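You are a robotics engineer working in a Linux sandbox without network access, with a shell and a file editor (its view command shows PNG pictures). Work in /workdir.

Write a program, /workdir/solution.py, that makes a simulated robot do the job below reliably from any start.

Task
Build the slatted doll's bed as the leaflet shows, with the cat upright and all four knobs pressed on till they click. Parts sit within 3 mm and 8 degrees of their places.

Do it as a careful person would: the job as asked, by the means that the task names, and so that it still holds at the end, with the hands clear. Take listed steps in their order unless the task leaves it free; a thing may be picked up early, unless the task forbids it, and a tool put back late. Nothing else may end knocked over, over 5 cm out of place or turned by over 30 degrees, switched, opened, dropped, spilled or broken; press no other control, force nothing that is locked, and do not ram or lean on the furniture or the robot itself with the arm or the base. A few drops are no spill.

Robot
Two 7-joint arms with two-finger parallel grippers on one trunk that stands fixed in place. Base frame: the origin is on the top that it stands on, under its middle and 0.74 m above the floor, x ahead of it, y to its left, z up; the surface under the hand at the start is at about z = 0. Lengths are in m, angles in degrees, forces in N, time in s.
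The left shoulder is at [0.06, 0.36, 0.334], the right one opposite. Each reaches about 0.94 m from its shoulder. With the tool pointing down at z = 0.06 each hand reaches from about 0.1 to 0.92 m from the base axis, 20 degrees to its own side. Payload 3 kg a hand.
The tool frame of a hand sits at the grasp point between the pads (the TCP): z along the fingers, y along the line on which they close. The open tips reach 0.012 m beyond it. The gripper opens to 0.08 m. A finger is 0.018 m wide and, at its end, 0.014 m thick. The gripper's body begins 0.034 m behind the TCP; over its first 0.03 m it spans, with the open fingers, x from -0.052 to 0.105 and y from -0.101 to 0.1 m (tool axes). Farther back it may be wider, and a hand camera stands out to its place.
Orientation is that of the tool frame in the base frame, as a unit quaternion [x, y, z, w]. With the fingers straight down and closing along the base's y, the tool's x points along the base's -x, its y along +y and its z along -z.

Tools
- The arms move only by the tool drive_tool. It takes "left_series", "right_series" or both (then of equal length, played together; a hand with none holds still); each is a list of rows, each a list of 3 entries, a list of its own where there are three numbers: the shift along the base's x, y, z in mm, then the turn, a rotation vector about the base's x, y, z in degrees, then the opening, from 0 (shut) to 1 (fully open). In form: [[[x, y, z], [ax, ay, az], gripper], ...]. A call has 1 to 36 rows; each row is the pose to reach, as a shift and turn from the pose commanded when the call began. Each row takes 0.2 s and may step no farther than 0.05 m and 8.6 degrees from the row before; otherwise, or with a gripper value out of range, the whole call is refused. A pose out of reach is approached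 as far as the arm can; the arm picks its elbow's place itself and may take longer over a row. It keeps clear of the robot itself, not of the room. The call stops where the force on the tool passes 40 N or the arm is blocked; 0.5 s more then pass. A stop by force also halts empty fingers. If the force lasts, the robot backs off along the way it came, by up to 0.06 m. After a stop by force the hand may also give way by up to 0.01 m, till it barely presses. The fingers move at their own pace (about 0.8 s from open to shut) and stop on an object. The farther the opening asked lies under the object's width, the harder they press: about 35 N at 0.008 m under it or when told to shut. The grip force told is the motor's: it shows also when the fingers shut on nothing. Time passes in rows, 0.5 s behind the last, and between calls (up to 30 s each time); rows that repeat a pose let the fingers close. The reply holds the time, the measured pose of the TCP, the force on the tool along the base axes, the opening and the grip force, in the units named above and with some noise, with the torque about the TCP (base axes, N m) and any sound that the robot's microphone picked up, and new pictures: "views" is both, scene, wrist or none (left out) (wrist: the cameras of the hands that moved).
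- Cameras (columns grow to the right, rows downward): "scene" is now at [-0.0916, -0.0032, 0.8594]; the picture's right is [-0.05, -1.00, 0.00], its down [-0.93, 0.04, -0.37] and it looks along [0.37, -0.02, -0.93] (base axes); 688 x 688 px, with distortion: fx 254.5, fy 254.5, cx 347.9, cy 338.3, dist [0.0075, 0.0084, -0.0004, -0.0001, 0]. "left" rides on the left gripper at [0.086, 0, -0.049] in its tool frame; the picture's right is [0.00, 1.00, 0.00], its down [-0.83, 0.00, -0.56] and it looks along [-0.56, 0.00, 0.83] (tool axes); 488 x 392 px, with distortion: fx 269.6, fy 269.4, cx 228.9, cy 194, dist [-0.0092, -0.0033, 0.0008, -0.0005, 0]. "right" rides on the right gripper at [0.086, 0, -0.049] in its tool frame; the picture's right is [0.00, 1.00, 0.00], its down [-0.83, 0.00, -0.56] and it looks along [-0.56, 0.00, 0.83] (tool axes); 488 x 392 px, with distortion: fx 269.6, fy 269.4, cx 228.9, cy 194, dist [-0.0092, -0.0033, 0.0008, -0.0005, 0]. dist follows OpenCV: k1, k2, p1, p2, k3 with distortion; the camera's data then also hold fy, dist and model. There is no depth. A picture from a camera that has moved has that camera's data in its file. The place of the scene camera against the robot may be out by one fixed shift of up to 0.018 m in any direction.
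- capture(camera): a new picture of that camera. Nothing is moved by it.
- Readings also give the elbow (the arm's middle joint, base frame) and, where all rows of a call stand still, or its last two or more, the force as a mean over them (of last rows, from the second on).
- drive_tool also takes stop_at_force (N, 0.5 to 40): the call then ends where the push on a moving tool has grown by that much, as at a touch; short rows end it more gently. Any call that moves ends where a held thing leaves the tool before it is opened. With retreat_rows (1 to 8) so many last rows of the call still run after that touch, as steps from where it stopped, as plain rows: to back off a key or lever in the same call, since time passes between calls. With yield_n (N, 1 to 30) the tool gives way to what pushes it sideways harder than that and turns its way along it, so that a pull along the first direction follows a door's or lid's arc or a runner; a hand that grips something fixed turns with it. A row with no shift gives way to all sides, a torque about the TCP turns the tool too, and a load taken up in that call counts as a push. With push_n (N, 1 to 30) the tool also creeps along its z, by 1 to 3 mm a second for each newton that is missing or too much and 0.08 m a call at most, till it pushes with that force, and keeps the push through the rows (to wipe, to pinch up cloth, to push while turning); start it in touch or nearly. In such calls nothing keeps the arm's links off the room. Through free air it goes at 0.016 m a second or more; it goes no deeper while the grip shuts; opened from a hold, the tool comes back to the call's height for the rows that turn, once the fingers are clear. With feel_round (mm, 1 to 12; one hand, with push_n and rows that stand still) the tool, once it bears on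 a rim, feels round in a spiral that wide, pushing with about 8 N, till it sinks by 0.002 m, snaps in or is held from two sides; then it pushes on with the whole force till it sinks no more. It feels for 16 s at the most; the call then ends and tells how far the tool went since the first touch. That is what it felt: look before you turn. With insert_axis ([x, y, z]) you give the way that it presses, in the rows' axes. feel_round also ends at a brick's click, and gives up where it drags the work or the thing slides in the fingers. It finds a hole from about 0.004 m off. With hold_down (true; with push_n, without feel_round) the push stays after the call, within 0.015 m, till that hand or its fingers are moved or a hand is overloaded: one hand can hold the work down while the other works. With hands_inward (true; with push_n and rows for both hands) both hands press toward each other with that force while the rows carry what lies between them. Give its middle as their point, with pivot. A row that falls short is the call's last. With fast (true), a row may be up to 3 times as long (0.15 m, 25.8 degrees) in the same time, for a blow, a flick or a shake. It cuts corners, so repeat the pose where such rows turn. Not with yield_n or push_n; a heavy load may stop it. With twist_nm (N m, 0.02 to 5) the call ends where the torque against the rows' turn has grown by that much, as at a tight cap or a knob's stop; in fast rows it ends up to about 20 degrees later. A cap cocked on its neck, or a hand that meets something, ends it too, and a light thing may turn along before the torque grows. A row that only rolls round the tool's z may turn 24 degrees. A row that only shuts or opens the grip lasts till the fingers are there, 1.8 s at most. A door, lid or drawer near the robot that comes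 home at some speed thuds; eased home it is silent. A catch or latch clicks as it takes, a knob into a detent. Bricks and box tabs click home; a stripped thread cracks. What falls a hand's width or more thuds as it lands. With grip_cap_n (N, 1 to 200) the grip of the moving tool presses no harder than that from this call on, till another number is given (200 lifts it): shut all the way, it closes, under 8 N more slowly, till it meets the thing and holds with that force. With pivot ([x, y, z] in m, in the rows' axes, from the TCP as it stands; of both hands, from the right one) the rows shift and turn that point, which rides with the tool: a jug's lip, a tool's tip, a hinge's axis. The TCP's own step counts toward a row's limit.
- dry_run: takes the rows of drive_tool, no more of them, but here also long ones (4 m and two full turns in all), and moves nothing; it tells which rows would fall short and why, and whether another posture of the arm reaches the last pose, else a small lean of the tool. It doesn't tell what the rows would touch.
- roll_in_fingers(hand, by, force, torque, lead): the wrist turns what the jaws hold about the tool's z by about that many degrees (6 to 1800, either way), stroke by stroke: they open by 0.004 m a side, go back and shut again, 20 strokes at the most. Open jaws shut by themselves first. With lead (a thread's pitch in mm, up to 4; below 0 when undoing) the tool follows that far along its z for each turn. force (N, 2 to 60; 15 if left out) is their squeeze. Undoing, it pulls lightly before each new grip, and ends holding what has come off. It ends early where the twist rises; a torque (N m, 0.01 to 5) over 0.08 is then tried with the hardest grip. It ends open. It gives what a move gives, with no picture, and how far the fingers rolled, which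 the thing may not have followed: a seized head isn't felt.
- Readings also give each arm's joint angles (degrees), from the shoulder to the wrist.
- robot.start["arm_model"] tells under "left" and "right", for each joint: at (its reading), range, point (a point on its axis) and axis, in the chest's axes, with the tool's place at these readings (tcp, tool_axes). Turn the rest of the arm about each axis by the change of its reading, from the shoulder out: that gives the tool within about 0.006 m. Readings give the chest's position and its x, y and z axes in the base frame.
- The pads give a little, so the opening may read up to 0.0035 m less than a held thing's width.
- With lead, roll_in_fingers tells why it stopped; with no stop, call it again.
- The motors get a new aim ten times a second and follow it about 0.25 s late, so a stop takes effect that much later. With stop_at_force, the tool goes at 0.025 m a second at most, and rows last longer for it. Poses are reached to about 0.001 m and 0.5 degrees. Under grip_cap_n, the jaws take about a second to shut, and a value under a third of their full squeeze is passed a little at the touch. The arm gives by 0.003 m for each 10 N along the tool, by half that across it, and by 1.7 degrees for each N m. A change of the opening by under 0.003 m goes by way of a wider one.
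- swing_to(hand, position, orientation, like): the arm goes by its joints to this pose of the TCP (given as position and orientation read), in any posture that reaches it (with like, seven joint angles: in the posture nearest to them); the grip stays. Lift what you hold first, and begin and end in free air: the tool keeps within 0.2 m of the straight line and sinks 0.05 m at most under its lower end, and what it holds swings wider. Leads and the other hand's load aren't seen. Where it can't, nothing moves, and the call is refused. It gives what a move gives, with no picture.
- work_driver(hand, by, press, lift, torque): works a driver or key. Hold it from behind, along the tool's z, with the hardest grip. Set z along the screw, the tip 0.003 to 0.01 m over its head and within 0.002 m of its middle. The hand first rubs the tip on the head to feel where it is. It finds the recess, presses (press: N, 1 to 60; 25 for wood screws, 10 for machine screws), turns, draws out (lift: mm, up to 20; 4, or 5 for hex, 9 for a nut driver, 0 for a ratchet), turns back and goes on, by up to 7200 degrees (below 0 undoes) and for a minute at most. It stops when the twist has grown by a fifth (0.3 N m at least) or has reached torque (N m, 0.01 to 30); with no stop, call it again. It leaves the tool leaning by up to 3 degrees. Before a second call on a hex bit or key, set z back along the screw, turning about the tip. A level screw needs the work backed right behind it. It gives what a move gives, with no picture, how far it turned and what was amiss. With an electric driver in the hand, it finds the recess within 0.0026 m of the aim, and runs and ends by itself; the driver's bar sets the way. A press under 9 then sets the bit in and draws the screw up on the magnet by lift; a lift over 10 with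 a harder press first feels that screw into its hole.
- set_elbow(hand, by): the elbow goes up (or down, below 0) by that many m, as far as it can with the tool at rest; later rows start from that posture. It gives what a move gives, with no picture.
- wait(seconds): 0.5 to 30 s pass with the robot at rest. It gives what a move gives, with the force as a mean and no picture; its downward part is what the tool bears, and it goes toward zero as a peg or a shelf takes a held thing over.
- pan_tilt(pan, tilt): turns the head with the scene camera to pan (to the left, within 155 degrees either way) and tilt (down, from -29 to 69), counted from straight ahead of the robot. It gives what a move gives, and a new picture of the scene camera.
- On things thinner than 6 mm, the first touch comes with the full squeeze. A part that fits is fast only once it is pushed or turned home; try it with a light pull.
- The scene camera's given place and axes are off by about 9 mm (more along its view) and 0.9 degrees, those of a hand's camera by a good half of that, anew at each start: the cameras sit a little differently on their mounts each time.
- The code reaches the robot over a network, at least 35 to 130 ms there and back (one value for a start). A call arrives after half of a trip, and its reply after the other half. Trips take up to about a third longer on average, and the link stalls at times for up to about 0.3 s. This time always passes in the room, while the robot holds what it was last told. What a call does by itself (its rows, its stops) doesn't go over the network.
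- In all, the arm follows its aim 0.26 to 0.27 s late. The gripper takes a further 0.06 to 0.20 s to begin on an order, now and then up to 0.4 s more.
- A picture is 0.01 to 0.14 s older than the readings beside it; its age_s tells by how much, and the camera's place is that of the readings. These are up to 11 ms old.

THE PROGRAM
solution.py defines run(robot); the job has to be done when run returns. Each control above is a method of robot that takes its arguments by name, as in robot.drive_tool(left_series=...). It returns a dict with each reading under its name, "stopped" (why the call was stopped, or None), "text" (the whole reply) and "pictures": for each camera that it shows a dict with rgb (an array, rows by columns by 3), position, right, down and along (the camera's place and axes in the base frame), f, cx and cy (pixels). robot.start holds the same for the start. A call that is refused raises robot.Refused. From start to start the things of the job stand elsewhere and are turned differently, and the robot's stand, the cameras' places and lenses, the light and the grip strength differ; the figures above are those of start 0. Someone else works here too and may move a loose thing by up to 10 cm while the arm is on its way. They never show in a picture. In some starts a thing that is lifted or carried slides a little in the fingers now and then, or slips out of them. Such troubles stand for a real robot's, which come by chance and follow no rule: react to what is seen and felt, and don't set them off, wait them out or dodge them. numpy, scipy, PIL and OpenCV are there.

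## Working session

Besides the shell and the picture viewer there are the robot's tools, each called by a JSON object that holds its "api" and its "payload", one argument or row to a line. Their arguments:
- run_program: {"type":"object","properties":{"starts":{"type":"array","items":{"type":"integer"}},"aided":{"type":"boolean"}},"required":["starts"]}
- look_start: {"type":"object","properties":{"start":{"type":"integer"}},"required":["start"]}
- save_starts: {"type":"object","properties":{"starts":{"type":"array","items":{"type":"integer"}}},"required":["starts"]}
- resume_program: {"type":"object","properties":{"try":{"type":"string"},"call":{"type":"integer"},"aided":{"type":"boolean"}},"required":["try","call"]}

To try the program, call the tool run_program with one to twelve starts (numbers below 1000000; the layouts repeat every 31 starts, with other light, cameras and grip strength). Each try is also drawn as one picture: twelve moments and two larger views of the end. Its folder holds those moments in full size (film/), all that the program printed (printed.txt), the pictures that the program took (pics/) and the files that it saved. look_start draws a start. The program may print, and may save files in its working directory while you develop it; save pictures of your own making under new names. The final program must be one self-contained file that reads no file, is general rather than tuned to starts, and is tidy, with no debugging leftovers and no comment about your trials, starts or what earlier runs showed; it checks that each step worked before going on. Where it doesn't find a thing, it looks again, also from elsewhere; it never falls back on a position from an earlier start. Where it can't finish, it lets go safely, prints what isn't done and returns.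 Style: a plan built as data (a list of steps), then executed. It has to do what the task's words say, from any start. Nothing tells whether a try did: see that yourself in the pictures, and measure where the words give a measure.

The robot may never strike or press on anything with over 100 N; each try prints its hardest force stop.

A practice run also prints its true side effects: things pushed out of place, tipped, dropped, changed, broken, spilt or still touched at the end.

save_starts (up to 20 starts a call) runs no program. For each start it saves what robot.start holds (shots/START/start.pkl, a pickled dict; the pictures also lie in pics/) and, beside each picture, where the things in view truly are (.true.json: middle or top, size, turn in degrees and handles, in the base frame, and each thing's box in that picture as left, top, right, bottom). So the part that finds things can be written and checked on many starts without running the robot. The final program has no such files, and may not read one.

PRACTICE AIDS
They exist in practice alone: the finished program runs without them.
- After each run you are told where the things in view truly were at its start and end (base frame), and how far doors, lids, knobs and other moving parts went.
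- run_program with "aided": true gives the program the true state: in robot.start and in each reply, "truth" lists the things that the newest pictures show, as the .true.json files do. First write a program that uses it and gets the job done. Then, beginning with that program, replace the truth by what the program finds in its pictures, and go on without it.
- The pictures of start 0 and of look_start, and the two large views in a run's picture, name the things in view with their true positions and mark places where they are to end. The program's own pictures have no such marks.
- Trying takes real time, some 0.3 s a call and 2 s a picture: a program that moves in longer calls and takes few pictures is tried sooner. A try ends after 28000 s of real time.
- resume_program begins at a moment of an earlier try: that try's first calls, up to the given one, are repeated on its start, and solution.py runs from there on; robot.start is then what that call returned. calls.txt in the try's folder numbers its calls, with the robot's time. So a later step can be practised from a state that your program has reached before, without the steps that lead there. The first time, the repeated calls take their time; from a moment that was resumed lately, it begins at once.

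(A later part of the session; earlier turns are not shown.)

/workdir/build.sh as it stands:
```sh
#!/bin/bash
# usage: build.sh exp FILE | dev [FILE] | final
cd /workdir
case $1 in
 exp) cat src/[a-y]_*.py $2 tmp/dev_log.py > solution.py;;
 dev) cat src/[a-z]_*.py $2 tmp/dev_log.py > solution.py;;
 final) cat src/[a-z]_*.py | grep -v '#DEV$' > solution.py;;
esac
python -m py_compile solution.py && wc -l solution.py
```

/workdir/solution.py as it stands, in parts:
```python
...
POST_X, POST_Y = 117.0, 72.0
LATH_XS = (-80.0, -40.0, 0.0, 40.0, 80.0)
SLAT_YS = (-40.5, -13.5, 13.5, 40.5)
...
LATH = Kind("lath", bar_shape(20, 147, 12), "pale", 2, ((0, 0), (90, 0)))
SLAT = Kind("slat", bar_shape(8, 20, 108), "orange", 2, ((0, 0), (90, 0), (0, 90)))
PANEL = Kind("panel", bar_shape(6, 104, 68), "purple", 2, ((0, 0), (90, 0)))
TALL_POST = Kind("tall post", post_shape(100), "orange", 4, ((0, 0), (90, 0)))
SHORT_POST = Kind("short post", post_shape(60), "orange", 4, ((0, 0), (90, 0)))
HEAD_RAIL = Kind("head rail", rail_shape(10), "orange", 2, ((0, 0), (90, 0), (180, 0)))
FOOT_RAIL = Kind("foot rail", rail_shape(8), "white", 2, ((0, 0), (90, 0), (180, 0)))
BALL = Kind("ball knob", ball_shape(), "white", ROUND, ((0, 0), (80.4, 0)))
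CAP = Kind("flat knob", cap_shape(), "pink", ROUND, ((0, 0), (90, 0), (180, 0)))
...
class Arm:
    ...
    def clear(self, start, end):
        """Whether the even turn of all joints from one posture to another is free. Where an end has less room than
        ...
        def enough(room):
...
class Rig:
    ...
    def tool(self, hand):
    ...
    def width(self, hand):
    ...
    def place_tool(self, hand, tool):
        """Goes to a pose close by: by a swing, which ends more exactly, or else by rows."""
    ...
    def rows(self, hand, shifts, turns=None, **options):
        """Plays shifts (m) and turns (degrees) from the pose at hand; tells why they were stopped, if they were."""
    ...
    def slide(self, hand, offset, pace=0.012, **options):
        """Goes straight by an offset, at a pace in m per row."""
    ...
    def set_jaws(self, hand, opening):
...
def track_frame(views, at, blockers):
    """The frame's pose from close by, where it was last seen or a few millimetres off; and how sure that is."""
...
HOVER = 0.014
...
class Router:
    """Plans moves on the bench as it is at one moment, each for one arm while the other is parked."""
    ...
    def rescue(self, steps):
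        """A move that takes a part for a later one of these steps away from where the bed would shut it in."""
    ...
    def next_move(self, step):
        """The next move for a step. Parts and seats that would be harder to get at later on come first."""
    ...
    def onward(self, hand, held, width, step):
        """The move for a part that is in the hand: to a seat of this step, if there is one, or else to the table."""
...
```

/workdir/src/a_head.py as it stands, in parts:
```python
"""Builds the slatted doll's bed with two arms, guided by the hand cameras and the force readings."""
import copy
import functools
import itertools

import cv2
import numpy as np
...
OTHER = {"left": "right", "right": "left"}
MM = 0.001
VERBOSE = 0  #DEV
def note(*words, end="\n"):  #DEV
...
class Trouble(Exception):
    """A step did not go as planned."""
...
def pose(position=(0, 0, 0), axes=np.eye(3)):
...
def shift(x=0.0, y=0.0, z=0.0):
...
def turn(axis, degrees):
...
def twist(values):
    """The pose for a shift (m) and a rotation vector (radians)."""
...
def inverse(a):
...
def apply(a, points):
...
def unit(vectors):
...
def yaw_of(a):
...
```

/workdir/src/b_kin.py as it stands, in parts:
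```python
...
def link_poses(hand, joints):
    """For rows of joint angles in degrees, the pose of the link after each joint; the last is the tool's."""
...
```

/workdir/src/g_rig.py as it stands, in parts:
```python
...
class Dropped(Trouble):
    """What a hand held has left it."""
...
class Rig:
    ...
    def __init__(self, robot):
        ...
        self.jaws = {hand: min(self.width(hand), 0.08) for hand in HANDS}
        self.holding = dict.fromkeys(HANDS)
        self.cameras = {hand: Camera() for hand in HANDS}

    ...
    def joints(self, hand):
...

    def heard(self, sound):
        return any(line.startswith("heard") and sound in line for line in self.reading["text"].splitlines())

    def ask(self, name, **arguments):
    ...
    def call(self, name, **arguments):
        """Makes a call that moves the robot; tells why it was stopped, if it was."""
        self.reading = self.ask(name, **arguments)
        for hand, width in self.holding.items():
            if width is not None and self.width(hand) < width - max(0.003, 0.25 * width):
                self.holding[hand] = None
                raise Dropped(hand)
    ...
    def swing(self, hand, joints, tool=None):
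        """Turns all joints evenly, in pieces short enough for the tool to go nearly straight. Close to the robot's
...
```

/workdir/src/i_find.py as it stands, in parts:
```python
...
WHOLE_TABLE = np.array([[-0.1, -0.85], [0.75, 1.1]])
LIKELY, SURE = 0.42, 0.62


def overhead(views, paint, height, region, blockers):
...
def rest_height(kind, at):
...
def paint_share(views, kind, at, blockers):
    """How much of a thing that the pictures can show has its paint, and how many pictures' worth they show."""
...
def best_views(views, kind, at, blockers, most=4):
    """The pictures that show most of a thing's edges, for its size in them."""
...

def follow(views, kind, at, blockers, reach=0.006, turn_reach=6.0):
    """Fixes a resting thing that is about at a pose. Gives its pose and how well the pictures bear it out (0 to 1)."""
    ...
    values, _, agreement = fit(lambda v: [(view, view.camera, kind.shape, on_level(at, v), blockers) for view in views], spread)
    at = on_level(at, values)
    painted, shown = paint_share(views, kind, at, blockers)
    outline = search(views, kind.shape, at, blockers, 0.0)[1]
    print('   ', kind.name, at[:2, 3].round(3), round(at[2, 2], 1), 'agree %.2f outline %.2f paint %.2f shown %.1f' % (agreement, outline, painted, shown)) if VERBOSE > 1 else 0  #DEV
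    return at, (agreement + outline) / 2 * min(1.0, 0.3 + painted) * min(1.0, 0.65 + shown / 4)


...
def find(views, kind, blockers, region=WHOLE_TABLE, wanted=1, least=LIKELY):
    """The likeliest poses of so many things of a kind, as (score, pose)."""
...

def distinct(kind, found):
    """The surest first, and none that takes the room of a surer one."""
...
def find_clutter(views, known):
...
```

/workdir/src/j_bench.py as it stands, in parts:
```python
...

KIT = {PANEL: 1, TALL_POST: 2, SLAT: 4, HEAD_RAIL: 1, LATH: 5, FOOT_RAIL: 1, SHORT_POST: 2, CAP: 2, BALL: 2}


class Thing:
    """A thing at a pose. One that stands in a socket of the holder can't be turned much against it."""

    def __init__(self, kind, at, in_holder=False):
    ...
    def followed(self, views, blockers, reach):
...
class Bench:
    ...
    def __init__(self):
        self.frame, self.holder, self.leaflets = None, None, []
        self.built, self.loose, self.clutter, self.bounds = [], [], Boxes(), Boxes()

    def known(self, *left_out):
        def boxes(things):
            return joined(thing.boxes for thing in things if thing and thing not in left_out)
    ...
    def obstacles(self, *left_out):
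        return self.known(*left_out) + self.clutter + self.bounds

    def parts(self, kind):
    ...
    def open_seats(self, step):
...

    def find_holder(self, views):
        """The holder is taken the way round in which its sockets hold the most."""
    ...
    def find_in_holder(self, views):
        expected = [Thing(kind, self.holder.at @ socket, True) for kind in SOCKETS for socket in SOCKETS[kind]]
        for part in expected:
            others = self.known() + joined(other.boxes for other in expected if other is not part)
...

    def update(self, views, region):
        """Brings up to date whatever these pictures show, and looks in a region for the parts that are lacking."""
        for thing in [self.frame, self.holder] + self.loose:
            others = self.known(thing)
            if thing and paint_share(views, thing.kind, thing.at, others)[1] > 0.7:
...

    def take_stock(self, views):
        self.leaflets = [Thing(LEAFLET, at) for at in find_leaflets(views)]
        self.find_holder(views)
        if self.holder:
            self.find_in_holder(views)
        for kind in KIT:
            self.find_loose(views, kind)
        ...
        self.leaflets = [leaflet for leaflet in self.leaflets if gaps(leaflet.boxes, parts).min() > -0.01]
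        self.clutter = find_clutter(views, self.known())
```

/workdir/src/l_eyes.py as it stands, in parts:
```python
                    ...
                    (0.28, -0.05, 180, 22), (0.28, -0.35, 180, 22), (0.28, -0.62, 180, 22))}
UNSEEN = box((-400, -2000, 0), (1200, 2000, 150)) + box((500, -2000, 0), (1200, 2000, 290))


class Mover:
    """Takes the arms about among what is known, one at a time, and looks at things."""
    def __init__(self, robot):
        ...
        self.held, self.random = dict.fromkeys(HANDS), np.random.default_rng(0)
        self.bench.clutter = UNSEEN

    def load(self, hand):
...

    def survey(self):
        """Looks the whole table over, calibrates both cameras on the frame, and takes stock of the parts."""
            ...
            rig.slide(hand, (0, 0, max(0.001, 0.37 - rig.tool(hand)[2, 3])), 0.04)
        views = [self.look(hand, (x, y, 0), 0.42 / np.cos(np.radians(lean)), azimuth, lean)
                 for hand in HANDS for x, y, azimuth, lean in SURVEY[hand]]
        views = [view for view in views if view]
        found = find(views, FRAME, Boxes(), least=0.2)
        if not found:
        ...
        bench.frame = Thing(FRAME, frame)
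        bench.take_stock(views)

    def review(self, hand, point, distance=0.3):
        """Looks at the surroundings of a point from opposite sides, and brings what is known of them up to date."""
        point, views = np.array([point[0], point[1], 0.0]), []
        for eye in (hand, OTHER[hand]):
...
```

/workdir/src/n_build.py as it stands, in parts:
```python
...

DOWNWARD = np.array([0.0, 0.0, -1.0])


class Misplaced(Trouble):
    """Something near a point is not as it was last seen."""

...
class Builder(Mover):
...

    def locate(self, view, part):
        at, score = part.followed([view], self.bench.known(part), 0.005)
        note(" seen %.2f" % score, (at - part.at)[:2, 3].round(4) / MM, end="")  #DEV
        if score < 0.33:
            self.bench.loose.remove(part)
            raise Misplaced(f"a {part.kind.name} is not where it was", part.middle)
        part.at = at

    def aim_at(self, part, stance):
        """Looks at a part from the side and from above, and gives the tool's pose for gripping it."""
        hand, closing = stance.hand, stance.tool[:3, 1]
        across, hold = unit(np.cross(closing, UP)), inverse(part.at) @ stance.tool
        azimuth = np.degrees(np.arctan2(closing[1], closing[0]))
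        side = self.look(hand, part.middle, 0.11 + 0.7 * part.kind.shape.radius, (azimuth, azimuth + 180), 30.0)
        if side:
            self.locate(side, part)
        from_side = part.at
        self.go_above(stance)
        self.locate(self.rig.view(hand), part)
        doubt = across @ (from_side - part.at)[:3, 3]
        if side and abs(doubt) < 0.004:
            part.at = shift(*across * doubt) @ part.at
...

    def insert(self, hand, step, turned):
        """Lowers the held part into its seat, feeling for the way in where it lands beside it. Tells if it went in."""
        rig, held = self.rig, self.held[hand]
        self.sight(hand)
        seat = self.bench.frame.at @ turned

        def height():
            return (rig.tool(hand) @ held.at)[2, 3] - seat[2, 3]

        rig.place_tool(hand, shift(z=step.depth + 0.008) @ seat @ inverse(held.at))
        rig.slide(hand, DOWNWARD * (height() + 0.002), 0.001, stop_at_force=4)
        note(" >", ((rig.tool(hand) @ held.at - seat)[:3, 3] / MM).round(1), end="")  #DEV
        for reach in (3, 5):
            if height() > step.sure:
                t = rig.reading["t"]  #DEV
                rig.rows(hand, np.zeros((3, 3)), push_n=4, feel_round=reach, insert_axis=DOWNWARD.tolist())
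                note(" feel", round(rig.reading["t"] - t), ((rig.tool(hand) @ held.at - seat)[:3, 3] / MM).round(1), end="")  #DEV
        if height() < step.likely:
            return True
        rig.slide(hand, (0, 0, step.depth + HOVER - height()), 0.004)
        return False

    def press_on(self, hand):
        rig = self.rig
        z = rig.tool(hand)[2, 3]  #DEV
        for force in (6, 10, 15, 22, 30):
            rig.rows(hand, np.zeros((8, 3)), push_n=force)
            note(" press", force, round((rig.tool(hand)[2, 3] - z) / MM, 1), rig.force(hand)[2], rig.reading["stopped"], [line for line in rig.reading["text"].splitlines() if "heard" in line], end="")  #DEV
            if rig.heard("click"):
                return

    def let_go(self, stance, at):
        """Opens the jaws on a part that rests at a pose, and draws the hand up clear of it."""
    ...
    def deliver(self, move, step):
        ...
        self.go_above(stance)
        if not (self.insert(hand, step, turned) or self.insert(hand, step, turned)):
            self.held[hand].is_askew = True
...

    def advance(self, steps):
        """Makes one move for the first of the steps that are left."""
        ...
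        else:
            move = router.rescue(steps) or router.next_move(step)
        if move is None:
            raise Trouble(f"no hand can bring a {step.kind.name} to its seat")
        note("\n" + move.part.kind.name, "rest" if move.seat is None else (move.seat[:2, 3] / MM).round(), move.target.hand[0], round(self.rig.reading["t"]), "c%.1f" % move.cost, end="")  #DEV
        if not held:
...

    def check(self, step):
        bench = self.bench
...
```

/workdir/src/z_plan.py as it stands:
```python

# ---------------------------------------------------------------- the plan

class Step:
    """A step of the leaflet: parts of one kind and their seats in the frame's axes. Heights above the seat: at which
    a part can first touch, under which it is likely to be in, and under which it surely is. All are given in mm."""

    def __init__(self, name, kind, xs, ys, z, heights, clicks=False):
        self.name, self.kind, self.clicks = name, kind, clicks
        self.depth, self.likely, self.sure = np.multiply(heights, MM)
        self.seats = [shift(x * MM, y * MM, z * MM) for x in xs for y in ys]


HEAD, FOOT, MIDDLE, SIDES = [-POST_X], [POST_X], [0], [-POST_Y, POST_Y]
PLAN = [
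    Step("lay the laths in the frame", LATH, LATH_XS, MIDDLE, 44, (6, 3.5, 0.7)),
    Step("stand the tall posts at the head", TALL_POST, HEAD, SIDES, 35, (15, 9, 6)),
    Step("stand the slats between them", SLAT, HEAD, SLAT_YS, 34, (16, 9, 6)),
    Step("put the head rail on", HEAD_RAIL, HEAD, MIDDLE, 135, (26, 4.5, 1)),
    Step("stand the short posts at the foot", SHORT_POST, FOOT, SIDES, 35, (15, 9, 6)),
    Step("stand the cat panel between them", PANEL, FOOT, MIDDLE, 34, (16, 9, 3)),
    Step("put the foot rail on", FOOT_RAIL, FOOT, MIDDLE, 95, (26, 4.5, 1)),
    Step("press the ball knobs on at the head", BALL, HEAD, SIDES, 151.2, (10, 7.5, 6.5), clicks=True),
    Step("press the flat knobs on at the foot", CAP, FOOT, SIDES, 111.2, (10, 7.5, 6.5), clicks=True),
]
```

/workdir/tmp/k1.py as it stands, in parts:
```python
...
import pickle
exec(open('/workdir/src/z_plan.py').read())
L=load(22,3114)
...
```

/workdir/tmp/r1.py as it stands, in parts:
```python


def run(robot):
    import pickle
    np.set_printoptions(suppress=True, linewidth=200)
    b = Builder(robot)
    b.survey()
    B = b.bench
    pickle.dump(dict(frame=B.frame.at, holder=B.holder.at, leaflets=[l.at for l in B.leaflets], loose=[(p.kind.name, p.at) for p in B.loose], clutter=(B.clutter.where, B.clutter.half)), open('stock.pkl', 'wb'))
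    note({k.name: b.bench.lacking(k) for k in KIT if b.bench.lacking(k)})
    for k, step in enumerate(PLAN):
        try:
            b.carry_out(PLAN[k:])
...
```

```bash
cd /workdir && python - <<'E'
import re
def sub(f,a,b,n=1):
    s=open(f).read(); assert s.count(a)>=1,(f,a[:60]); open(f,'w').write(s.replace(a,b,n))
# ---- finding
sub('src/i_find.py','''    at = on_level(at, values)
    painted, shown = paint_share(views, kind, at, blockers)
    outline = search(views, kind.shape, at, blockers, 0.0)[1]
    print('   ', kind.name, at[:2, 3].round(3), round(at[2, 2], 1), 'agree %.2f outline %.2f paint %.2f shown %.1f' % (agreement, outline, painted, shown)) if VERBOSE > 1 else 0  #DEV
    return at, (agreement + outline) / 2 * min(1.0, 0.3 + painted) * min(1.0, 0.65 + shown / 4)
''','''    return on_level(at, values), borne_out(views, kind, on_level(at, values), blockers, agreement)


def follow_freely(views, kind, at, blockers, spread=FREE_SPREAD):
    """The same for a thing that may also be higher, lower or tilted."""
    def placed(values):
        return at @ shift(*kind.shape.middle) @ twist(values) @ shift(*-kind.shape.middle)

    values, _, agreement = fit(lambda v: [(view, view.camera, kind.shape, placed(v), blockers) for view in views],
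                               spread, (6.0, 4.0, 2.5, 1.5))
    return placed(values), borne_out(views, kind, placed(values), blockers, agreement)
''')
sub('src/i_find.py','''def follow(views, kind, at, blockers, reach''','''def borne_out(views, kind, at, blockers, agreement):
    """How well pictures bear out a thing's pose (0 to 1), by its fitted edges, its outline and its paint."""
    painted, shown = paint_share(views, kind, at, blockers)
    outline = search(views, kind.shape, at, blockers, 0.0)[1]
    print('   ', kind.name, at[:3, 3].round(3), round(at[2, 2], 2), 'agree %.2f outline %.2f paint %.2f shown %.1f' % (agreement, outline, painted, shown)) if VERBOSE > 1 else 0  #DEV
    return (agreement + outline) / 2 * min(1.0, 0.3 + painted) * min(1.0, 0.65 + shown / 4)


def follow(views, kind, at, blockers, reach''')
sub('src/i_find.py','''LIKELY, SURE = 0.42, 0.62
''','''LIKELY, SURE = 0.42, 0.62
FREE_SPREAD = (0.004, 0.004, 0.004, 0.08, 0.08, 0.08)
''')
sub('src/i_find.py','''def distinct(kind, found):''','''def painted_points(views, paint, region, blockers, same_paint):
    """Points in space that the pictures show in a paint for which no known thing accounts, and how surely."""
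    lines = [np.arange(low, high, 0.004) for low, high in (*region.T, (0.003, 0.14))]
    points = np.stack(np.meshgrid(*lines), -1).reshape(-1, len(lines[2]), 3).astype(np.float32)
    votes = []
    for view in views:
        pixels, painted = view.project(points), likeness(view.colours, paint)
        vote = sample(np.float32(painted * view.uncovered(same_paint) - 2 * (1 - painted)), pixels)
        votes.append((vote * view.inside(pixels)).ravel().astype(np.float32))
    keep = np.maximum(votes, 0).sum(0) > 1.5
    points = points.reshape(-1, 3)[keep]
    merit = sum(vote[keep] * ~hidden(points, view.camera[:3, 3], view.body + blockers) for view, vote in zip(views, votes))
    return points[merit > 1.5], merit[merit > 1.5]


def streaks(points, merit, length, most=3):
    """The middles and directions of the straight streaks, of about this length, that hold most of the points."""
    random, found = np.random.default_rng(0), []
    while len(found) < most and len(points) > 15:
        best = np.zeros(len(points))
        for a, b in points[random.integers(len(points), size=(300, 2))]:
            along = (points - (a + b) / 2) @ unit(b - a)
            aside = np.linalg.norm(points - (a + b) / 2 - np.outer(along, unit(b - a)), axis=1)
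            weights = merit * np.exp(-(aside / 0.014) ** 4) * (np.abs(along) < 0.6 * length)
            best = weights if weights.sum() > best.sum() else best
        middle = np.average(points, 0, best)
        way = np.linalg.eigh(np.cov(points.T, aweights=best))[1][:, 2]
        found.append((middle + way * np.percentile((points[best > 0.5] - middle) @ way, (1, 99)).mean(), way))
        points, merit = points[best < 0.01], merit[best < 0.01]
    return found


def find_tumbled(views, kind, blockers, same_paint, region):
    """The likeliest pose of a part that may lie on other things or lean against them, as (score, pose)."""
    shape, found = kind.shape, [(0.0, None)]
    sizes = np.ptp(shape.corners, axis=0)
    for middle, way in streaks(*painted_points(views, kind.paint, region, blockers, same_paint), sizes.max()):
        across = unit(np.cross(UP, way) + 1e-6)
        streak = np.array([way, across, np.cross(way, across)]).T
        for rest, flip in itertools.product(kind.rests, (0, 180)):
            long = rest[:3, sizes.argmax()]
            at = turn("z", flip - np.degrees(np.arctan2(long[1], long[0]))) @ pose(axes=rest[:3, :3]) @ shift(*-shape.middle)
            is_long = sizes.max() > 0.06 and abs(long[2]) < 0.5
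            at = pose(middle, streak if is_long else np.eye(3)) @ at
            some = best_views(views, kind, at, blockers, 5)
            if some and not (flip and kind.alike == 2 and rest[2, 2] > 0.9):
                for first, reach, turn_reach in ((1, 0.012, 30 * is_long), (2, 0.012, 6), (0, 0.016, 6), (1, 0.004, 15 * is_long)):
                    plane = pose(apply(at, shape.middle), np.roll(streak if is_long else np.eye(3), -first, 1))
                    at = search(some, shape, at, blockers, reach, turn_reach, plane=plane)[0]
                at, score = follow_freely(some, kind, at, blockers)
                if rest_height(kind, at) > -0.003 and gaps(shape.cores.moved(at), blockers).min() > -0.004:
                    found.append((score, at))
        if max(score for score, _ in found) > SURE:
            break
    return max(found, key=lambda item: item[0])


def distinct(kind, found):''')
# ---- bench
s=open('src/j_bench.py').read()
a=s.index('    def update(self'); b=s.index('    def take_stock')
s=s[:a]+'''    def find_fallen(self, views, kind, region):
        """Adds the parts of a kind that are lacking and have come to lie on other things."""
        while self.lacking(kind):
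            same_paint = self.known(*(thing for thing in self.things() if thing.kind.paint != kind.paint))
            score, at = find_tumbled(views, kind, self.known(), same_paint, region)
            note("  tumbled", kind.name, round(score, 2), "" if at is None else (apply(at, kind.shape.middle).round(3), at[2, :3].round(2)))  #DEV
            if score < LIKELY:
                return
            self.loose.append(Thing(kind, at))

    def update(self, views, region):
        """Brings up to date whatever these pictures show, and looks in a region for the parts that are lacking."""
        for thing in [self.frame, self.holder] + self.loose:
            others = self.known(thing, *(self.built if thing is self.frame else ()))
            if thing and paint_share(views, thing.kind, thing.at, others)[1] > 0.7:
                at, score = thing.followed(views, others, 0.004)
                if score > LIKELY:
                    thing.at = at
                elif thing in self.loose:
                    note("  gone", thing.kind.name, round(score, 2), thing.middle.round(3))  #DEV
                    self.loose.remove(thing)
                else:
                    note("  moved", thing.kind.name, round(score, 2))  #DEV
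                    self.find_again(views, thing, region)
        self.find_in_holder(views)
        for kind in KIT:
            self.find_loose(views, kind, region)

    def find_again(self, views, thing, region):
        """Finds the frame or the holder after it was moved, taking it that it wasn't turned end for end."""
        others = joined(other.boxes for other in self.leaflets + self.loose if not other.in_holder)
        for _, at in find(views, thing.kind, others, region, least=0.3):
            thing.at = at if (at[:2, 0] @ thing.at[:2, 0]) > 0 else at @ turn("z", 180)
            if thing is self.holder:
                self.loose = [part for part in self.loose if not part.in_holder]

    def sweep_clutter(self):
        """Forgets the clutter that has turned out to be a part."""
        self.clutter = self.clutter[gaps(self.clutter, joined(part.boxes for part in self.loose)) > 0]

'''+s[b:]
s=s.replace('''        self.find_holder(views)
        if self.holder:
            self.find_in_holder(views)
''','''        self.find_holder(views)
        self.find_in_holder(views)
''')
s=s.replace('''True) for kind in SOCKETS for socket in SOCKETS[kind]]
''','''True) for kind in SOCKETS for socket in SOCKETS[kind] if self.holder]
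''')
s=s.replace('''    def known(self, *left_out):
''','''    def things(self):
        return [thing for thing in [self.frame, self.holder] + self.leaflets + self.loose + self.built if thing]

    def known(self, *left_out):
''')
s=s.replace("self.clutter, self.bounds = [], [], Boxes(), Boxes()","self.clutter, self.unseen = [], [], Boxes(), UNSEEN").replace("self.clutter + self.bounds","self.clutter + self.unseen")
s=s.replace('''

class Thing:''','''UNSEEN = box((-400, -2000, 0), (1200, 2000, 150)) + box((500, -2000, 0), (1200, 2000, 290))


class Thing:''',1).replace("BALL: 2}\nUNSEEN","BALL: 2}\nUNSEEN")
s=s.replace('''    def find_holder(self''','''    def is_complete(self):
        return not any(self.lacking(kind) for kind in KIT)

    def find_holder(self''',1)
s=s.replace('''        self.clutter = find_clutter(views, self.known())''','''        self.clutter, self.unseen = find_clutter(views, self.known()), Boxes()''')
open('src/j_bench.py','w').write(s)
# ---- eyes
s=open('src/l_eyes.py').read()
s=s.replace('UNSEEN = box((-400, -2000, 0), (1200, 2000, 150)) + box((500, -2000, 0), (1200, 2000, 290))\n','')
s=s.replace('        self.bench.clutter = UNSEEN\n','')
s=s.replace('''        views = [self.look(hand, (x, y, 0), 0.42 / np.cos(np.radians(lean)), azimuth, lean)
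                 for hand in HANDS for x, y, azimuth, lean in SURVEY[hand]]
        views = [view for view in views if view]
''','''        views = self.look_over()
''')
s=s.replace('''    def survey(self):''','''    def look_round(self, hand, target, distance, azimuths, lean):
        """Pictures of a point from these sides: by this hand, or by the other where it can't get there."""
        views = {azimuth: self.look(hand, target, distance, azimuth, lean) for azimuth in azimuths}
        views = [view or self.look(OTHER[hand], target, distance, azimuth, lean) for azimuth, view in views.items()]
        return [view for view in views if view]

    def look_over(self):
        """Pictures of the whole table."""
        views = [self.look(hand, (x, y, 0), 0.42 / np.cos(np.radians(lean)), azimuth, lean)
                 for hand in HANDS for x, y, azimuth, lean in SURVEY[hand]]
        return [view for view in views if view]

    def survey(self):''')
a=s.index('    def review(self')
s=s[:a]+'''    def review(self, hand, point):
        """Looks at the surroundings of a point and brings what is known of them up to date. While parts are
        lacking it looks again: from more sides, then over the whole table, then closely at what it took for clutter."""
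        bench, point = self.bench, np.array([point[0], point[1], 0.02])
        bench.unseen = Boxes(shift(*point), (0.25, 0.25, 0.08))
        try:
            self.search_round(hand, point, 0.34)
            if not bench.is_complete():
                note("  whole table")  #DEV
                bench.update(self.look_over(), WHOLE_TABLE)
            patches = sorted(bench.clutter.where[:, :3, 3], key=lambda patch: np.linalg.norm(patch - point))[:3]
            for spot in [thing.middle for thing in (bench.frame, bench.holder) if thing] + patches:
                if not bench.is_complete():
                    self.search_round(hand, spot, 0.27)
        finally:
            bench.unseen = Boxes()
            bench.sweep_clutter()

    def search_round(self, hand, point, distance):
        bench, region = self.bench, point[:2] + np.array([[-0.75], [0.75]]) * distance
        views = self.look_round(hand, point, distance, (0, 180), 15.0)
        bench.update(views, region)
        if not bench.is_complete():
            views += self.look_round(hand, point, 0.85 * distance, (135, 45, -45, -135), 35.0)
            bench.update(views, region)
            for kind in KIT if len(views) > 2 else ():
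                bench.find_fallen(views, kind, region)
'''
open('src/l_eyes.py','w').write(s)
# ---- rig: knob state
sub('src/g_rig.py','''        self.reading = self.ask(name, **arguments)
''','''        self.reading = self.ask(name, **arguments)
        for line in self.reading["text"].splitlines():
            self.sounds += re.findall(r"snap|click|pop|thud", line) if line.startswith("heard") else []
''')
sub('src/g_rig.py','''    def heard(self, sound):
        return any(line.startswith("heard") and sound in line for line in self.reading["text"].splitlines())
''','''    def has_clicked(self):
        """Whether a knob has clicked home since the sounds were cleared, and hasn't come off again."""
        return [sound for sound in ["pop"] + self.sounds if sound != "thud"][-1] != "pop"
''')
sub('src/g_rig.py','''self.holding = dict.fromkeys(HANDS)
''','''self.holding, self.sounds = dict.fromkeys(HANDS), []
''')
sub('src/a_head.py','import itertools\n','import itertools\nimport re\n')
E
grep -n "UNSEEN" -B2 -A2 src/j_bench.py | head -30
```

```text
4-
5-KIT = {PANEL: 1, TALL_POST: 2, SLAT: 4, HEAD_RAIL: 1, LATH: 5, FOOT_RAIL: 1, SHORT_POST: 2, CAP: 2, BALL: 2}
6:UNSEEN = box((-400, -2000, 0), (1200, 2000, 150)) + box((500, -2000, 0), (1200, 2000, 290))
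7-
8-
--
32-    def __init__(self):
33-        self.frame, self.holder, self.leaflets = None, None, []
34:        self.built, self.loose, self.clutter, self.unseen = [], [], Boxes(), UNSEEN
35-
36-    def things(self):
```

```bash
cd /workdir && python - <<'E'
def sub(f,a,b,n=1):
    s=open(f).read(); assert s.count(a)>=1,(f,a[:60]); open(f,'w').write(s.replace(a,b,n))
sub('src/j_bench.py','self.known(thing, *(self.built if thing is self.frame else ()))','self.known(thing)')
f='src/n_build.py'
s=open(f).read()
a=s.index('    def locate('); b=s.index('    def aim_at')
s=s[:a]+'''    def locate(self, view, part):
        """Fixes a part's pose from one picture, and tells whether that shows it well enough."""
        blockers = self.bench.known(part)
        at, score = part.followed([view], blockers, 0.005)
        painted, shown = paint_share([view], part.kind, at, blockers)
        note(" seen %.2f p%.2f s%.1f" % (score, painted, shown), (at - part.at)[:2, 3].round(4) / MM, end="")  #DEV
        if score < 0.36 and shown > 0.35 and (painted < 0.5 or score < 0.2):
            raise Misplaced(f"a {part.kind.name} is not where it was", part.middle)
        part.at = at if score >= 0.36 else part.at
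        return score >= 0.36

'''+s[b:]
s=s.replace('''        if side:
            self.locate(side, part)
        from_side = part.at
''','''        is_sided = side and self.locate(side, part)
        from_side = part.at
''').replace("if side and abs(doubt)","if is_sided and abs(doubt)")
a=s.index('    def insert('); b=s.index('    def let_go')
s=s[:a]+'''    def insert(self, hand, step, turned):
        """Lowers the held part into its seat, feeling for the way in where it lands beside it. Gives the height
        at which it stays, which reads too high if it has slid in the fingers; from too high it is lifted again."""
        rig, held = self.rig, self.held[hand]
        self.sight(hand)
        seat = self.bench.frame.at @ turned

        def height():
            return 0.0 if rig.has_clicked() else (rig.tool(hand) @ held.at)[2, 3] - seat[2, 3]

        rig.sounds.clear()
        rig.place_tool(hand, shift(z=step.depth + 0.008) @ seat @ inverse(held.at))
        rig.slide(hand, DOWNWARD * (height() + 0.002), 0.001, stop_at_force=4)
        note(" >", ((rig.tool(hand) @ held.at - seat)[:3, 3] / MM).round(1), end="")  #DEV
        for reach, limit in ((3, step.sure), (5, step.safe)):
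            if height() > limit:
                t = rig.reading["t"]  #DEV
                rig.rows(hand, np.zeros((3, 3)), push_n=4, feel_round=reach, insert_axis=DOWNWARD.tolist())
                note(" feel", round(rig.reading["t"] - t), ((rig.tool(hand) @ held.at - seat)[:3, 3] / MM).round(1), end="")  #DEV
        for force in (8, 14, 20) if step.clicks else ():
            if not rig.has_clicked() and height() < step.safe:
                rig.slide(hand, DOWNWARD * 0.008, 0.001, stop_at_force=force)
                note(" press", force, ((rig.tool(hand) @ held.at - seat)[:3, 3] / MM).round(1), end="")  #DEV
        note("", rig.sounds or "", end="")  #DEV
        left = height()
        if left > step.safe:
            rig.slide(hand, (0, 0, max(step.depth + HOVER - left, HOVER)), 0.004)
        return left

'''+s[b:]
a=s.index('        if not (self.insert(hand'); b=s.index('    def advance')
s=s[:a]+'''        height = self.insert(hand, step, turned)
        if height > step.safe:
            height = self.insert(hand, step, turned)
        if height > step.safe:
            self.held[hand].is_askew = True
            raise Trouble(f"a {step.kind.name} would not go in")
        self.let_go(stance, bench.frame.at @ turned)
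        if step.clicks and not self.rig.has_clicked():
            bench.loose.append(Thing(step.kind, bench.frame.at @ turned))
            raise Misplaced(f"a {step.kind.name} has not clicked on", bench.loose[-1].middle)
        bench.built.append(Thing(step.kind, move.seat))
        if height > step.sure or not bench.open_seats(step):
            self.check(step)

'''+s[b:]
s=s.replace('''        else:
            move = router.rescue(steps) or router.next_move(step)
        if move is None:
''','''        elif not self.bench.parts(step.kind):
            raise Misplaced(f"a {step.kind.name} is nowhere to be seen", self.bench.frame.middle)
        else:
            move = router.rescue(steps) or router.next_move(step)
        if move is None:
            self.banned = {hand: [] for hand in HANDS}
''')
a=s.index('    def check(')
s=s[:a]+'''    def fit_at_seat(self, views, part, spread):
        """A built part's pose in these pictures, how sure that is, and how far its corners are off their level."""
        shape, seat, blockers = part.kind.shape, self.bench.frame.at @ part.at, self.bench.known(part)
        upright = pose(apply(seat, shape.middle), seat[:3, [1, 2, 0]])
        at, score = max((follow_freely(views, part.kind, start, blockers, spread) for start in
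                         (seat, search(views, shape, seat, blockers, 0.008, 3.0, plane=upright)[0])), key=lambda found: found[1])
        note(" | %.2f" % score, (apply(inverse(seat) @ at, shape.middle) / MM - shape.middle / MM).round(1), "%.1f" % (np.abs(apply(at - seat, shape.corners)[:, 2]).max() / MM), end="")  #DEV
        return at, score, np.abs(apply(at - seat, shape.corners)[:, 2]).max()

    def check(self, step):
        """Looks whether a step's parts sit in their seats. One that doesn't counts as loose again, or as lacking."""
        bench, views = self.bench, []
        doubtful = [part for part in bench.built if part.kind is step.kind]
        for aside in (0, 50, -50):
            sides = [(yaw_of(bench.frame.at) + aside, yaw_of(bench.frame.at) + aside + 180)]
            middles = [apply(bench.frame.at, part.middle) for part in doubtful]
            for view in self.look_round(self.active, np.mean(middles, 0), 0.2, sides, 45.0) if doubtful else ():
                at, score = track_frame([view], bench.frame.at, bench.known(bench.frame))
                note("\\n CHECK frame %.2f" % score, end="")  #DEV
                bench.frame.at = at if score > 0.55 else bench.frame.at
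                fits = [self.fit_at_seat([view], part, SEATED_SPREAD) for part in doubtful]
                doubtful = [part for part, (_, score, off) in zip(doubtful, fits) if score < 0.5 or off > LEVEL_TOLERANCE]
                views.append(view)
        for part in doubtful if len(views) > 1 else ():
            at, score, off = self.fit_at_seat(views, part, FREE_SPREAD)
            painted, shown = paint_share(views, part.kind, bench.frame.at @ part.at, bench.known(part))
            note(" ALL painted %.2f" % painted, end="")  #DEV
            if score > LIKELY and off > LEVEL_TOLERANCE + step.clicks * 0.002:
                bench.built.remove(part)
                bench.loose.append(Thing(part.kind, at))
            elif score <= LIKELY and painted < 0.5 < shown:
                bench.built.remove(part)
        if any(part not in bench.built for part in doubtful):
            raise Misplaced(f"a {step.kind.name} is not in its seat", bench.frame.middle)

    def carry_out(self, steps):
        """Does the first of the steps that are left, trying again after whatever goes wrong on the way."""
        rig, failures = self.rig, 0
        while self.bench.open_seats(steps[0]):
            try:
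                self.advance(steps)
            except Trouble as trouble:
                note("\\n !", repr(trouble), rig.reading["t"], rig.tool(self.active)[:3, 3].round(3))  #DEV
                failures += 1
                if failures > MOST_FAILURES:
                    raise
                self.recover(trouble)

    def recover(self, trouble):
        """Finds out how things stand after a trouble."""
        hand = self.active
        if isinstance(trouble, Dropped):
            self.held[hand] = None
            self.rig.set_jaws(hand, 0.04)
            self.review(hand, self.rig.tool(hand)[:3, 3])
        elif isinstance(trouble, Misplaced):
            try:
                self.review(hand, trouble.point)
            except Dropped as drop:
                self.recover(drop)

    def stand_clear(self):
        """Puts down what is still held, and takes both hands away from the work."""
        rig, hand = self.rig, self.active
        with contextlib.suppress(Trouble):
            move = self.held[hand] and Router(self.bench, self.banned).onward(hand, self.held[hand], rig.width(hand), None)
            if move:
                self.set_down(move.target)
        with contextlib.suppress(Trouble):
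            if rig.holding[hand]:
                rig.slide(hand, DOWNWARD * rig.tool(hand)[2, 3], 0.004, stop_at_force=3)
                rig.set_jaws(hand, rig.width(hand) + 0.012)
                rig.slide(hand, (0, 0, 0.06))
        self.held[hand] = None
        for hand in (hand, OTHER[hand]):
            with contextlib.suppress(Trouble):
                self.park(hand)
'''
s=s.replace('''DOWNWARD = np.array([0.0, 0.0, -1.0])
''','''DOWNWARD = np.array([0.0, 0.0, -1.0])
SEATED_SPREAD = (0.0005, 0.001, 0.003, 0.03, 0.005, 0.005)
LEVEL_TOLERANCE = 0.0028
MOST_FAILURES = 8
''')
open(f,'w').write(s)
sub('src/a_head.py','import copy\n','import contextlib\nimport copy\n')
open('src/z_plan.py','w').write('''

# ---------------------------------------------------------------- the plan

class Step:
    """A step of the leaflet: parts of one kind and their seats in the frame's axes. Heights above the seat: at which
    a part can first touch, under which it is safe to let go, and under which it surely is in. All are given in mm."""

    def __init__(self, name, kind, xs, ys, z, heights, clicks=False):
        self.name, self.kind, self.clicks = name, kind, clicks
        self.depth, self.safe, self.sure = np.multiply(heights, MM)
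        self.seats = [shift(x * MM, y * MM, z * MM) for x in xs for y in ys]


HEAD, FOOT, MIDDLE, SIDES = [-POST_X], [POST_X], [0], [-POST_Y, POST_Y]
PLAN = [
    Step("lay the laths in the frame", LATH, LATH_XS, MIDDLE, 44, (6, 12, 0.7)),
    Step("stand the tall posts at the head", TALL_POST, HEAD, SIDES, 35, (15, 11, 6)),
    Step("stand the slats between them", SLAT, HEAD, SLAT_YS, 34, (16, 11, 6)),
    Step("put the head rail on", HEAD_RAIL, HEAD, MIDDLE, 135, (26, 14, 1)),
    Step("stand the short posts at the foot", SHORT_POST, FOOT, SIDES, 35, (15, 11, 6)),
    Step("stand the cat panel between them", PANEL, FOOT, MIDDLE, 34, (16, 11, 3)),
    Step("put the foot rail on", FOOT_RAIL, FOOT, MIDDLE, 95, (26, 14, 1)),
    Step("press the ball knobs on at the head", BALL, HEAD, SIDES, 151.2, (10, 7.5, 6.5), clicks=True),
    Step("press the flat knobs on at the foot", CAP, FOOT, SIDES, 111.2, (10, 7.5, 6.5), clicks=True),
]


def run(robot):
    builder = Builder(robot)
    try:
        builder.survey()
        dump(builder)  #DEV
        for number in range(len(PLAN)):
            builder.carry_out(PLAN[number:])
    except Trouble as trouble:
        print(f"Stopped: {trouble}.")
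    finally:
        builder.stand_clear()
    left = [step.name for step in PLAN if builder.bench.open_seats(step)]
    print("Not done: " + "; ".join(left) + "." if left else "The bed is built.")
''')
sub('src/l_eyes.py','''        bench.take_stock(views)
''','''        bench.take_stock(views)
        if not bench.is_complete():
            note("lacking", {k.name: bench.lacking(k) for k in KIT if bench.lacking(k)})  #DEV
            self.review(HANDS[0], bench.frame.middle)
''')
open('tmp/r1.py','w').write('''

np.set_printoptions(suppress=True, linewidth=200)
def dump(b):
    import pickle
    B = b.bench
    pickle.dump(dict(frame=B.frame.at, holder=B.holder and B.holder.at, leaflets=[l.at for l in B.leaflets], loose=[(p.kind.name, p.at) for p in B.loose], clutter=(B.clutter.where, B.clutter.half), cams={h: (c.mount_error, c.tints) for h, c in b.rig.cameras.items()}), open('stock.pkl', 'wb'))
''')
E
./build.sh dev tmp/r1.py && python -m pyflakes solution.py 2>&1 | head
```

```text
2184 solution.py
python3.13: No module named pyflakes
```

```bash
cd /workdir && cat tmp/r1.py > tmp/r2.py && cat >> tmp/r2.py <<'E'

MOST_FAILURES = 14
PLAN = PLAN[:1]
_go = Builder.go_above
_rnd = {}
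def _go_above(self, stance):
    hand = stance.hand
    if not _rnd:
        _rnd.update(r=np.random.default_rng(int(abs(self.bench.frame.at[0, 3]) * 1e6)), n=0)
    r = _rnd['r']
    if self.held[hand] and _rnd['n'] < 5 and r.uniform() < 0.6:
        _rnd['n'] += 1
        self.park(OTHER[hand])
        way = [self.rig.joints(hand)] + self.arm(hand).way(self.rig.joints(hand), stance.above, self.random)
        P = link_poses(hand, np.array(way))[:, 6, :3, 3]
        d = np.append(0, np.linalg.norm(np.diff(P, axis=0), axis=1).cumsum()); u = r.uniform(0.15, 0.95) * d[-1]
        k = np.searchsorted(d, u)
        for q in way[1:k]: self.rig.swing(hand, q)
        self.rig.swing(hand, way[k - 1] + (u - d[k - 1]) / (d[k] - d[k - 1]) * (way[k] - way[k - 1]))
        self.rig.set_jaws(hand, 0.06)
        raise Dropped(hand)
    _go(self, stance)
Builder.go_above = _go_above
E
./build.sh dev tmp/r2.py
```

```text
2207 solution.py
```

{"api": "run_program", "payload": {
  "starts": [1,3,5,6]
}}

```text
start 1: the program ran to its end; ended at 477 s after 229 calls; force stops 0; side effects: none; picture: runs/028_start1/film.png
truly, at the start (base frame, m): doll bed frame middle [0.34, -0.029, 0.025], turned -90.0 degrees; bed lath middle [0.175, -0.034, 0.006], turned 180.0 degrees; bed lath middle [0.592, -0.279, 0.006], turned -120.0 degrees; bed lath middle [0.288, -0.337, 0.006], turned -94.0 degrees; bed lath middle [0.13, -0.249, 0.006], turned 93.0 degrees; bed lath middle [0.299, -0.396, 0.006], turned -100.0 degrees; headboard slat middle [0.292, 0.307, 0.06], turned -97.0 degrees; headboard slat middle [0.286, 0.255, 0.06], turned -97.0 degrees; headboard slat middle [0.279, 0.204, 0.06], turned -97.0 degrees; headboard slat middle [0.273, 0.152, 0.06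], turned -97.0 degrees; footboard panel middle [0.221, 0.24, 0.04], turned -97.0 degrees; tall bed post middle [0.354, 0.299, 0.069], turned -97.0 degrees; tall bed post middle [0.347, 0.247, 0.069], turned -97.0 degrees; short bed post middle [0.447, 0.149, 0.043], turned -20.0 degrees; short bed post middle [0.251, 0.407, 0.043], turned -81.0 degrees; foot rail middle [0.446, -0.316, 0.008], turned -152.0 degrees
truly, at the end (base frame, m): doll bed frame middle [0.34, -0.029, 0.025], turned -90.0 degrees; bed lath middle [0.326, -0.004, 0.034], turned 81.0 degrees; bed lath middle [0.592, -0.279, 0.006], turned -120.0 degrees; bed lath middle [0.347, -0.032, 0.033], turned -92.0 degrees; bed lath middle [0.13, -0.249, 0.006], turned 93.0 degrees; bed lath middle [0.299, -0.396, 0.006], turned -100.0 degrees; headboard slat middle [0.292, 0.307, 0.06], turned -97.0 degrees; headboard slat middle [0.286, 0.255, 0.06], turned -97.0 degrees; headboard slat middle [0.279, 0.204, 0.06], turned -97.0 degrees; headboard slat middle [0.273, 0.152, 0.06], turned -97.0 degrees; footboard panel middle [0.221, 0.24, 0.04], turned -97.0 degrees; tall bed post middle [0.354, 0.299, 0.069], turned -97.0 degrees; tall bed post middle [0.347, 0.247, 0.069], turned -97.0 degrees; head rail middle [0.144, -0.47, 0.008], turned -77.0 degrees; short bed post middle [0.447, 0.149, 0.043], turned -20.0 degrees; short bed post middle [0.251, 0.407, 0.043], turned -81.0 degrees
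Stopped: a lath is not where it was.
Not done: lay the laths in the frame.

start 3: the program ran to its end; ended at 362 s after 153 calls; force stops 0; side effects: none; picture: runs/028_start3/film.png
truly, at the start (base frame, m): doll bed frame middle [0.315, 0.17, 0.025], turned -90.0 degrees; bed lath middle [0.265, 0.005, 0.006], turned -92.0 degrees; bed lath middle [0.265, -0.065, 0.006], turned -100.0 degrees; bed lath middle [0.165, 0.119, 0.006], turned 171.0 degrees; bed lath middle [0.212, -0.154, 0.006], turned -87.0 degrees; bed lath middle [0.255, -0.238, 0.006], turned -87.0 degrees; headboard slat middle [0.333, 0.52, 0.06], turned -88.0 degrees; headboard slat middle [0.335, 0.468, 0.06], turned -88.0 degrees; headboard slat middle [0.337, 0.417, 0.06], turned -88.0 degrees; headboard slat middle [0.34, 0.365, 0.06], turned -88.0 degrees; footboard panel middle [0.274, 0.443, 0.04], turned -88.0 degrees; tall bed post middle [0.395, 0.523, 0.069], turned -88.0 degrees; tall bed post middle [0.397, 0.471, 0.069], turned -88.0 degrees; head rail middle [0.413, -0.143, 0.008], turned -3.0 degrees; short bed post middle [0.46, 0.494, 0.043], turned -19.0 degrees; foot rail middle [0.487, -0.062, 0.008], turned 1.0 degrees
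truly, at the end (base frame, m): doll bed frame middle [0.315, 0.17, 0.025], turned -90.0 degrees; bed lath middle [0.265, 0.005, 0.006], turned -92.0 degrees; bed lath middle [0.265, -0.065, 0.006], turned -100.0 degrees; bed lath middle [0.302, 0.13, 0.034], turned -96.0 degrees; bed lath middle [0.212, -0.154, 0.006], turned -87.0 degrees; bed lath middle [0.255, -0.238, 0.006], turned -87.0 degrees; headboard slat middle [0.333, 0.52, 0.06], turned -88.0 degrees; headboard slat middle [0.335, 0.468, 0.06], turned -88.0 degrees; headboard slat middle [0.337, 0.417, 0.06], turned -88.0 degrees; headboard slat middle [0.34, 0.365, 0.06], turned -88.0 degrees; footboard panel middle [0.274, 0.443, 0.04], turned -88.0 degrees; tall bed post middle [0.395, 0.523, 0.069], turned -88.0 degrees; tall bed post middle [0.397, 0.471, 0.069], turned -88.0 degrees; head rail middle [0.413, -0.143, 0.008], turned -3.0 degrees; short bed post middle [0.46, 0.494, 0.043], turned -19.0 degrees; foot rail middle [0.487, -0.062, 0.008], turned 1.0 degrees
Stopped: a lath is not where it was.
Not done: lay the laths in the frame.

start 5: the program ran to its end; ended at 331 s after 148 calls; force stops 0; side effects: none; picture: runs/028_start5/film.png
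truly, at the start (base frame, m): doll bed frame middle [0.246, -0.045, 0.025], turned -90.0 degrees; bed lath middle [0.277, -0.216, 0.006], turned -87.0 degrees; bed lath middle [0.229, -0.365, 0.006], turned -100.0 degrees; bed lath middle [0.295, -0.307, 0.006], turned -98.0 degrees; bed lath middle [0.354, -0.46, 0.006], turned -86.0 degrees; bed lath middle [0.305, -0.419, 0.006], turned -90.0 degrees; headboard slat middle [0.393, 0.359, 0.06], turned -86.0 degrees; headboard slat middle [0.397, 0.307, 0.06], turned -86.0 degrees; headboard slat middle [0.401, 0.255, 0.06], turned -86.0 degrees; headboard slat middle [0.405, 0.204, 0.06], turned -86.0 degrees; footboard panel middle [0.337, 0.28, 0.04], turned -86.0 degrees; tall bed post middle [0.455, 0.364, 0.069], turned -86.0 degrees; tall bed post middle [0.459, 0.312, 0.069], turned -86.0 degrees; head rail middle [0.43, -0.323, 0.008], turned -5.0 degrees; short bed post middle [0.401, -0.123, 0.043], turned 3.0 degrees; short bed post middle [0.24, 0.292, 0.011], turned -90.0 degrees
truly, at the end (base frame, m): doll bed frame middle [0.246, -0.045, 0.025], turned -90.0 degrees; bed lath middle [0.248, -0.069, 0.032], turned -81.0 degrees; bed lath middle [0.229, -0.365, 0.006], turned -100.0 degrees; bed lath middle [0.295, -0.307, 0.006], turned -98.0 degrees; bed lath middle [0.354, -0.46, 0.006], turned -86.0 degrees; bed lath middle [0.305, -0.419, 0.006], turned -90.0 degrees; headboard slat middle [0.393, 0.359, 0.06], turned -86.0 degrees; headboard slat middle [0.397, 0.307, 0.06], turned -86.0 degrees; headboard slat middle [0.401, 0.255, 0.06], turned -86.0 degrees; headboard slat middle [0.405, 0.204, 0.06], turned -86.0 degrees; footboard panel middle [0.337, 0.28, 0.04], turned -86.0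 degrees; tall bed post middle [0.455, 0.364, 0.069], turned -86.0 degrees; tall bed post middle [0.459, 0.312, 0.069], turned -86.0 degrees; head rail middle [0.43, -0.323, 0.008], turned -5.0 degrees; short bed post middle [0.401, -0.123, 0.043], turned 3.0 degrees; short bed post middle [0.24, 0.292, 0.011], turned -90.0 degrees
Stopped: a lath is not where it was.
Not done: lay the laths in the frame.

start 6: the program ran to its end; ended at 358 s after 214 calls; force stops 0; side effects: none; picture: runs/028_start6/film.png
truly, at the start (base frame, m): doll bed frame middle [0.315, -0.13, 0.025], turned -90.0 degrees; bed lath middle [0.049, -0.213, 0.006], turned -7.0 degrees; bed lath middle [0.317, -0.374, 0.006], turned -92.0 degrees; bed lath middle [0.311, -0.417, 0.006], turned -88.0 degrees; bed lath middle [0.255, -0.469, 0.006], turned -89.0 degrees; bed lath middle [0.235, -0.547, 0.006], turned -80.0 degrees; headboard slat middle [0.328, 0.238, 0.06], turned -82.0 degrees; headboard slat middle [0.335, 0.186, 0.06], turned -82.0 degrees; headboard slat middle [0.343, 0.135, 0.06], turned -82.0 degrees; headboard slat middle [0.35, 0.083, 0.06], turned -82.0 degrees; footboard panel middle [0.277, 0.154, 0.04], turned -82.0 degrees; tall bed post middle [0.389, 0.247, 0.069], turned -82.0 degrees; tall bed post middle [0.396, 0.195, 0.069], turned -82.0 degrees; head rail middle [0.439, -0.346, 0.008], turned 180.0 degrees; short bed post middle [0.123, -0.006, 0.043], turned -100.0 degrees; short bed post middle [0.181, -0.088, 0.043], turned -92.0 degrees
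truly, at the end (base frame, m): doll bed frame middle [0.312, -0.129, 0.025], turned -90.0 degrees; bed lath middle [0.313, -0.089, 0.05], turned 89.0 degrees; bed lath middle [0.312, -0.169, 0.05], turned 90.0 degrees; bed lath middle [0.313, -0.299, 0.03], turned 122.0 degrees; bed lath middle [0.312, -0.129, 0.05], turned -90.0 degrees; bed lath middle [0.313, -0.049, 0.05], turned -91.0 degrees; headboard slat middle [0.328, 0.238, 0.06], turned -82.0 degrees; headboard slat middle [0.335, 0.186, 0.06], turned -82.0 degrees; headboard slat middle [0.343, 0.135, 0.06], turned -82.0 degrees; headboard slat middle [0.35, 0.083, 0.06], turned -82.0 degrees; footboard panel middle [0.277, 0.154, 0.04], turned -82.0 degrees; tall bed post middle [0.389, 0.247, 0.069], turned -82.0 degrees; tall bed post middle [0.396, 0.195, 0.069], turned -82.0 degrees; head rail middle [0.439, -0.346, 0.008], turned 180.0 degrees; short bed post middle [0.161, 0.054, 0.011], turned 125.0 degrees; short bed post middle [0.189, -0.102, 0.011], turned 22.0 degrees
Stopped: no hand can bring a lath to its seat.
Not done: lay the laths in the frame.
```

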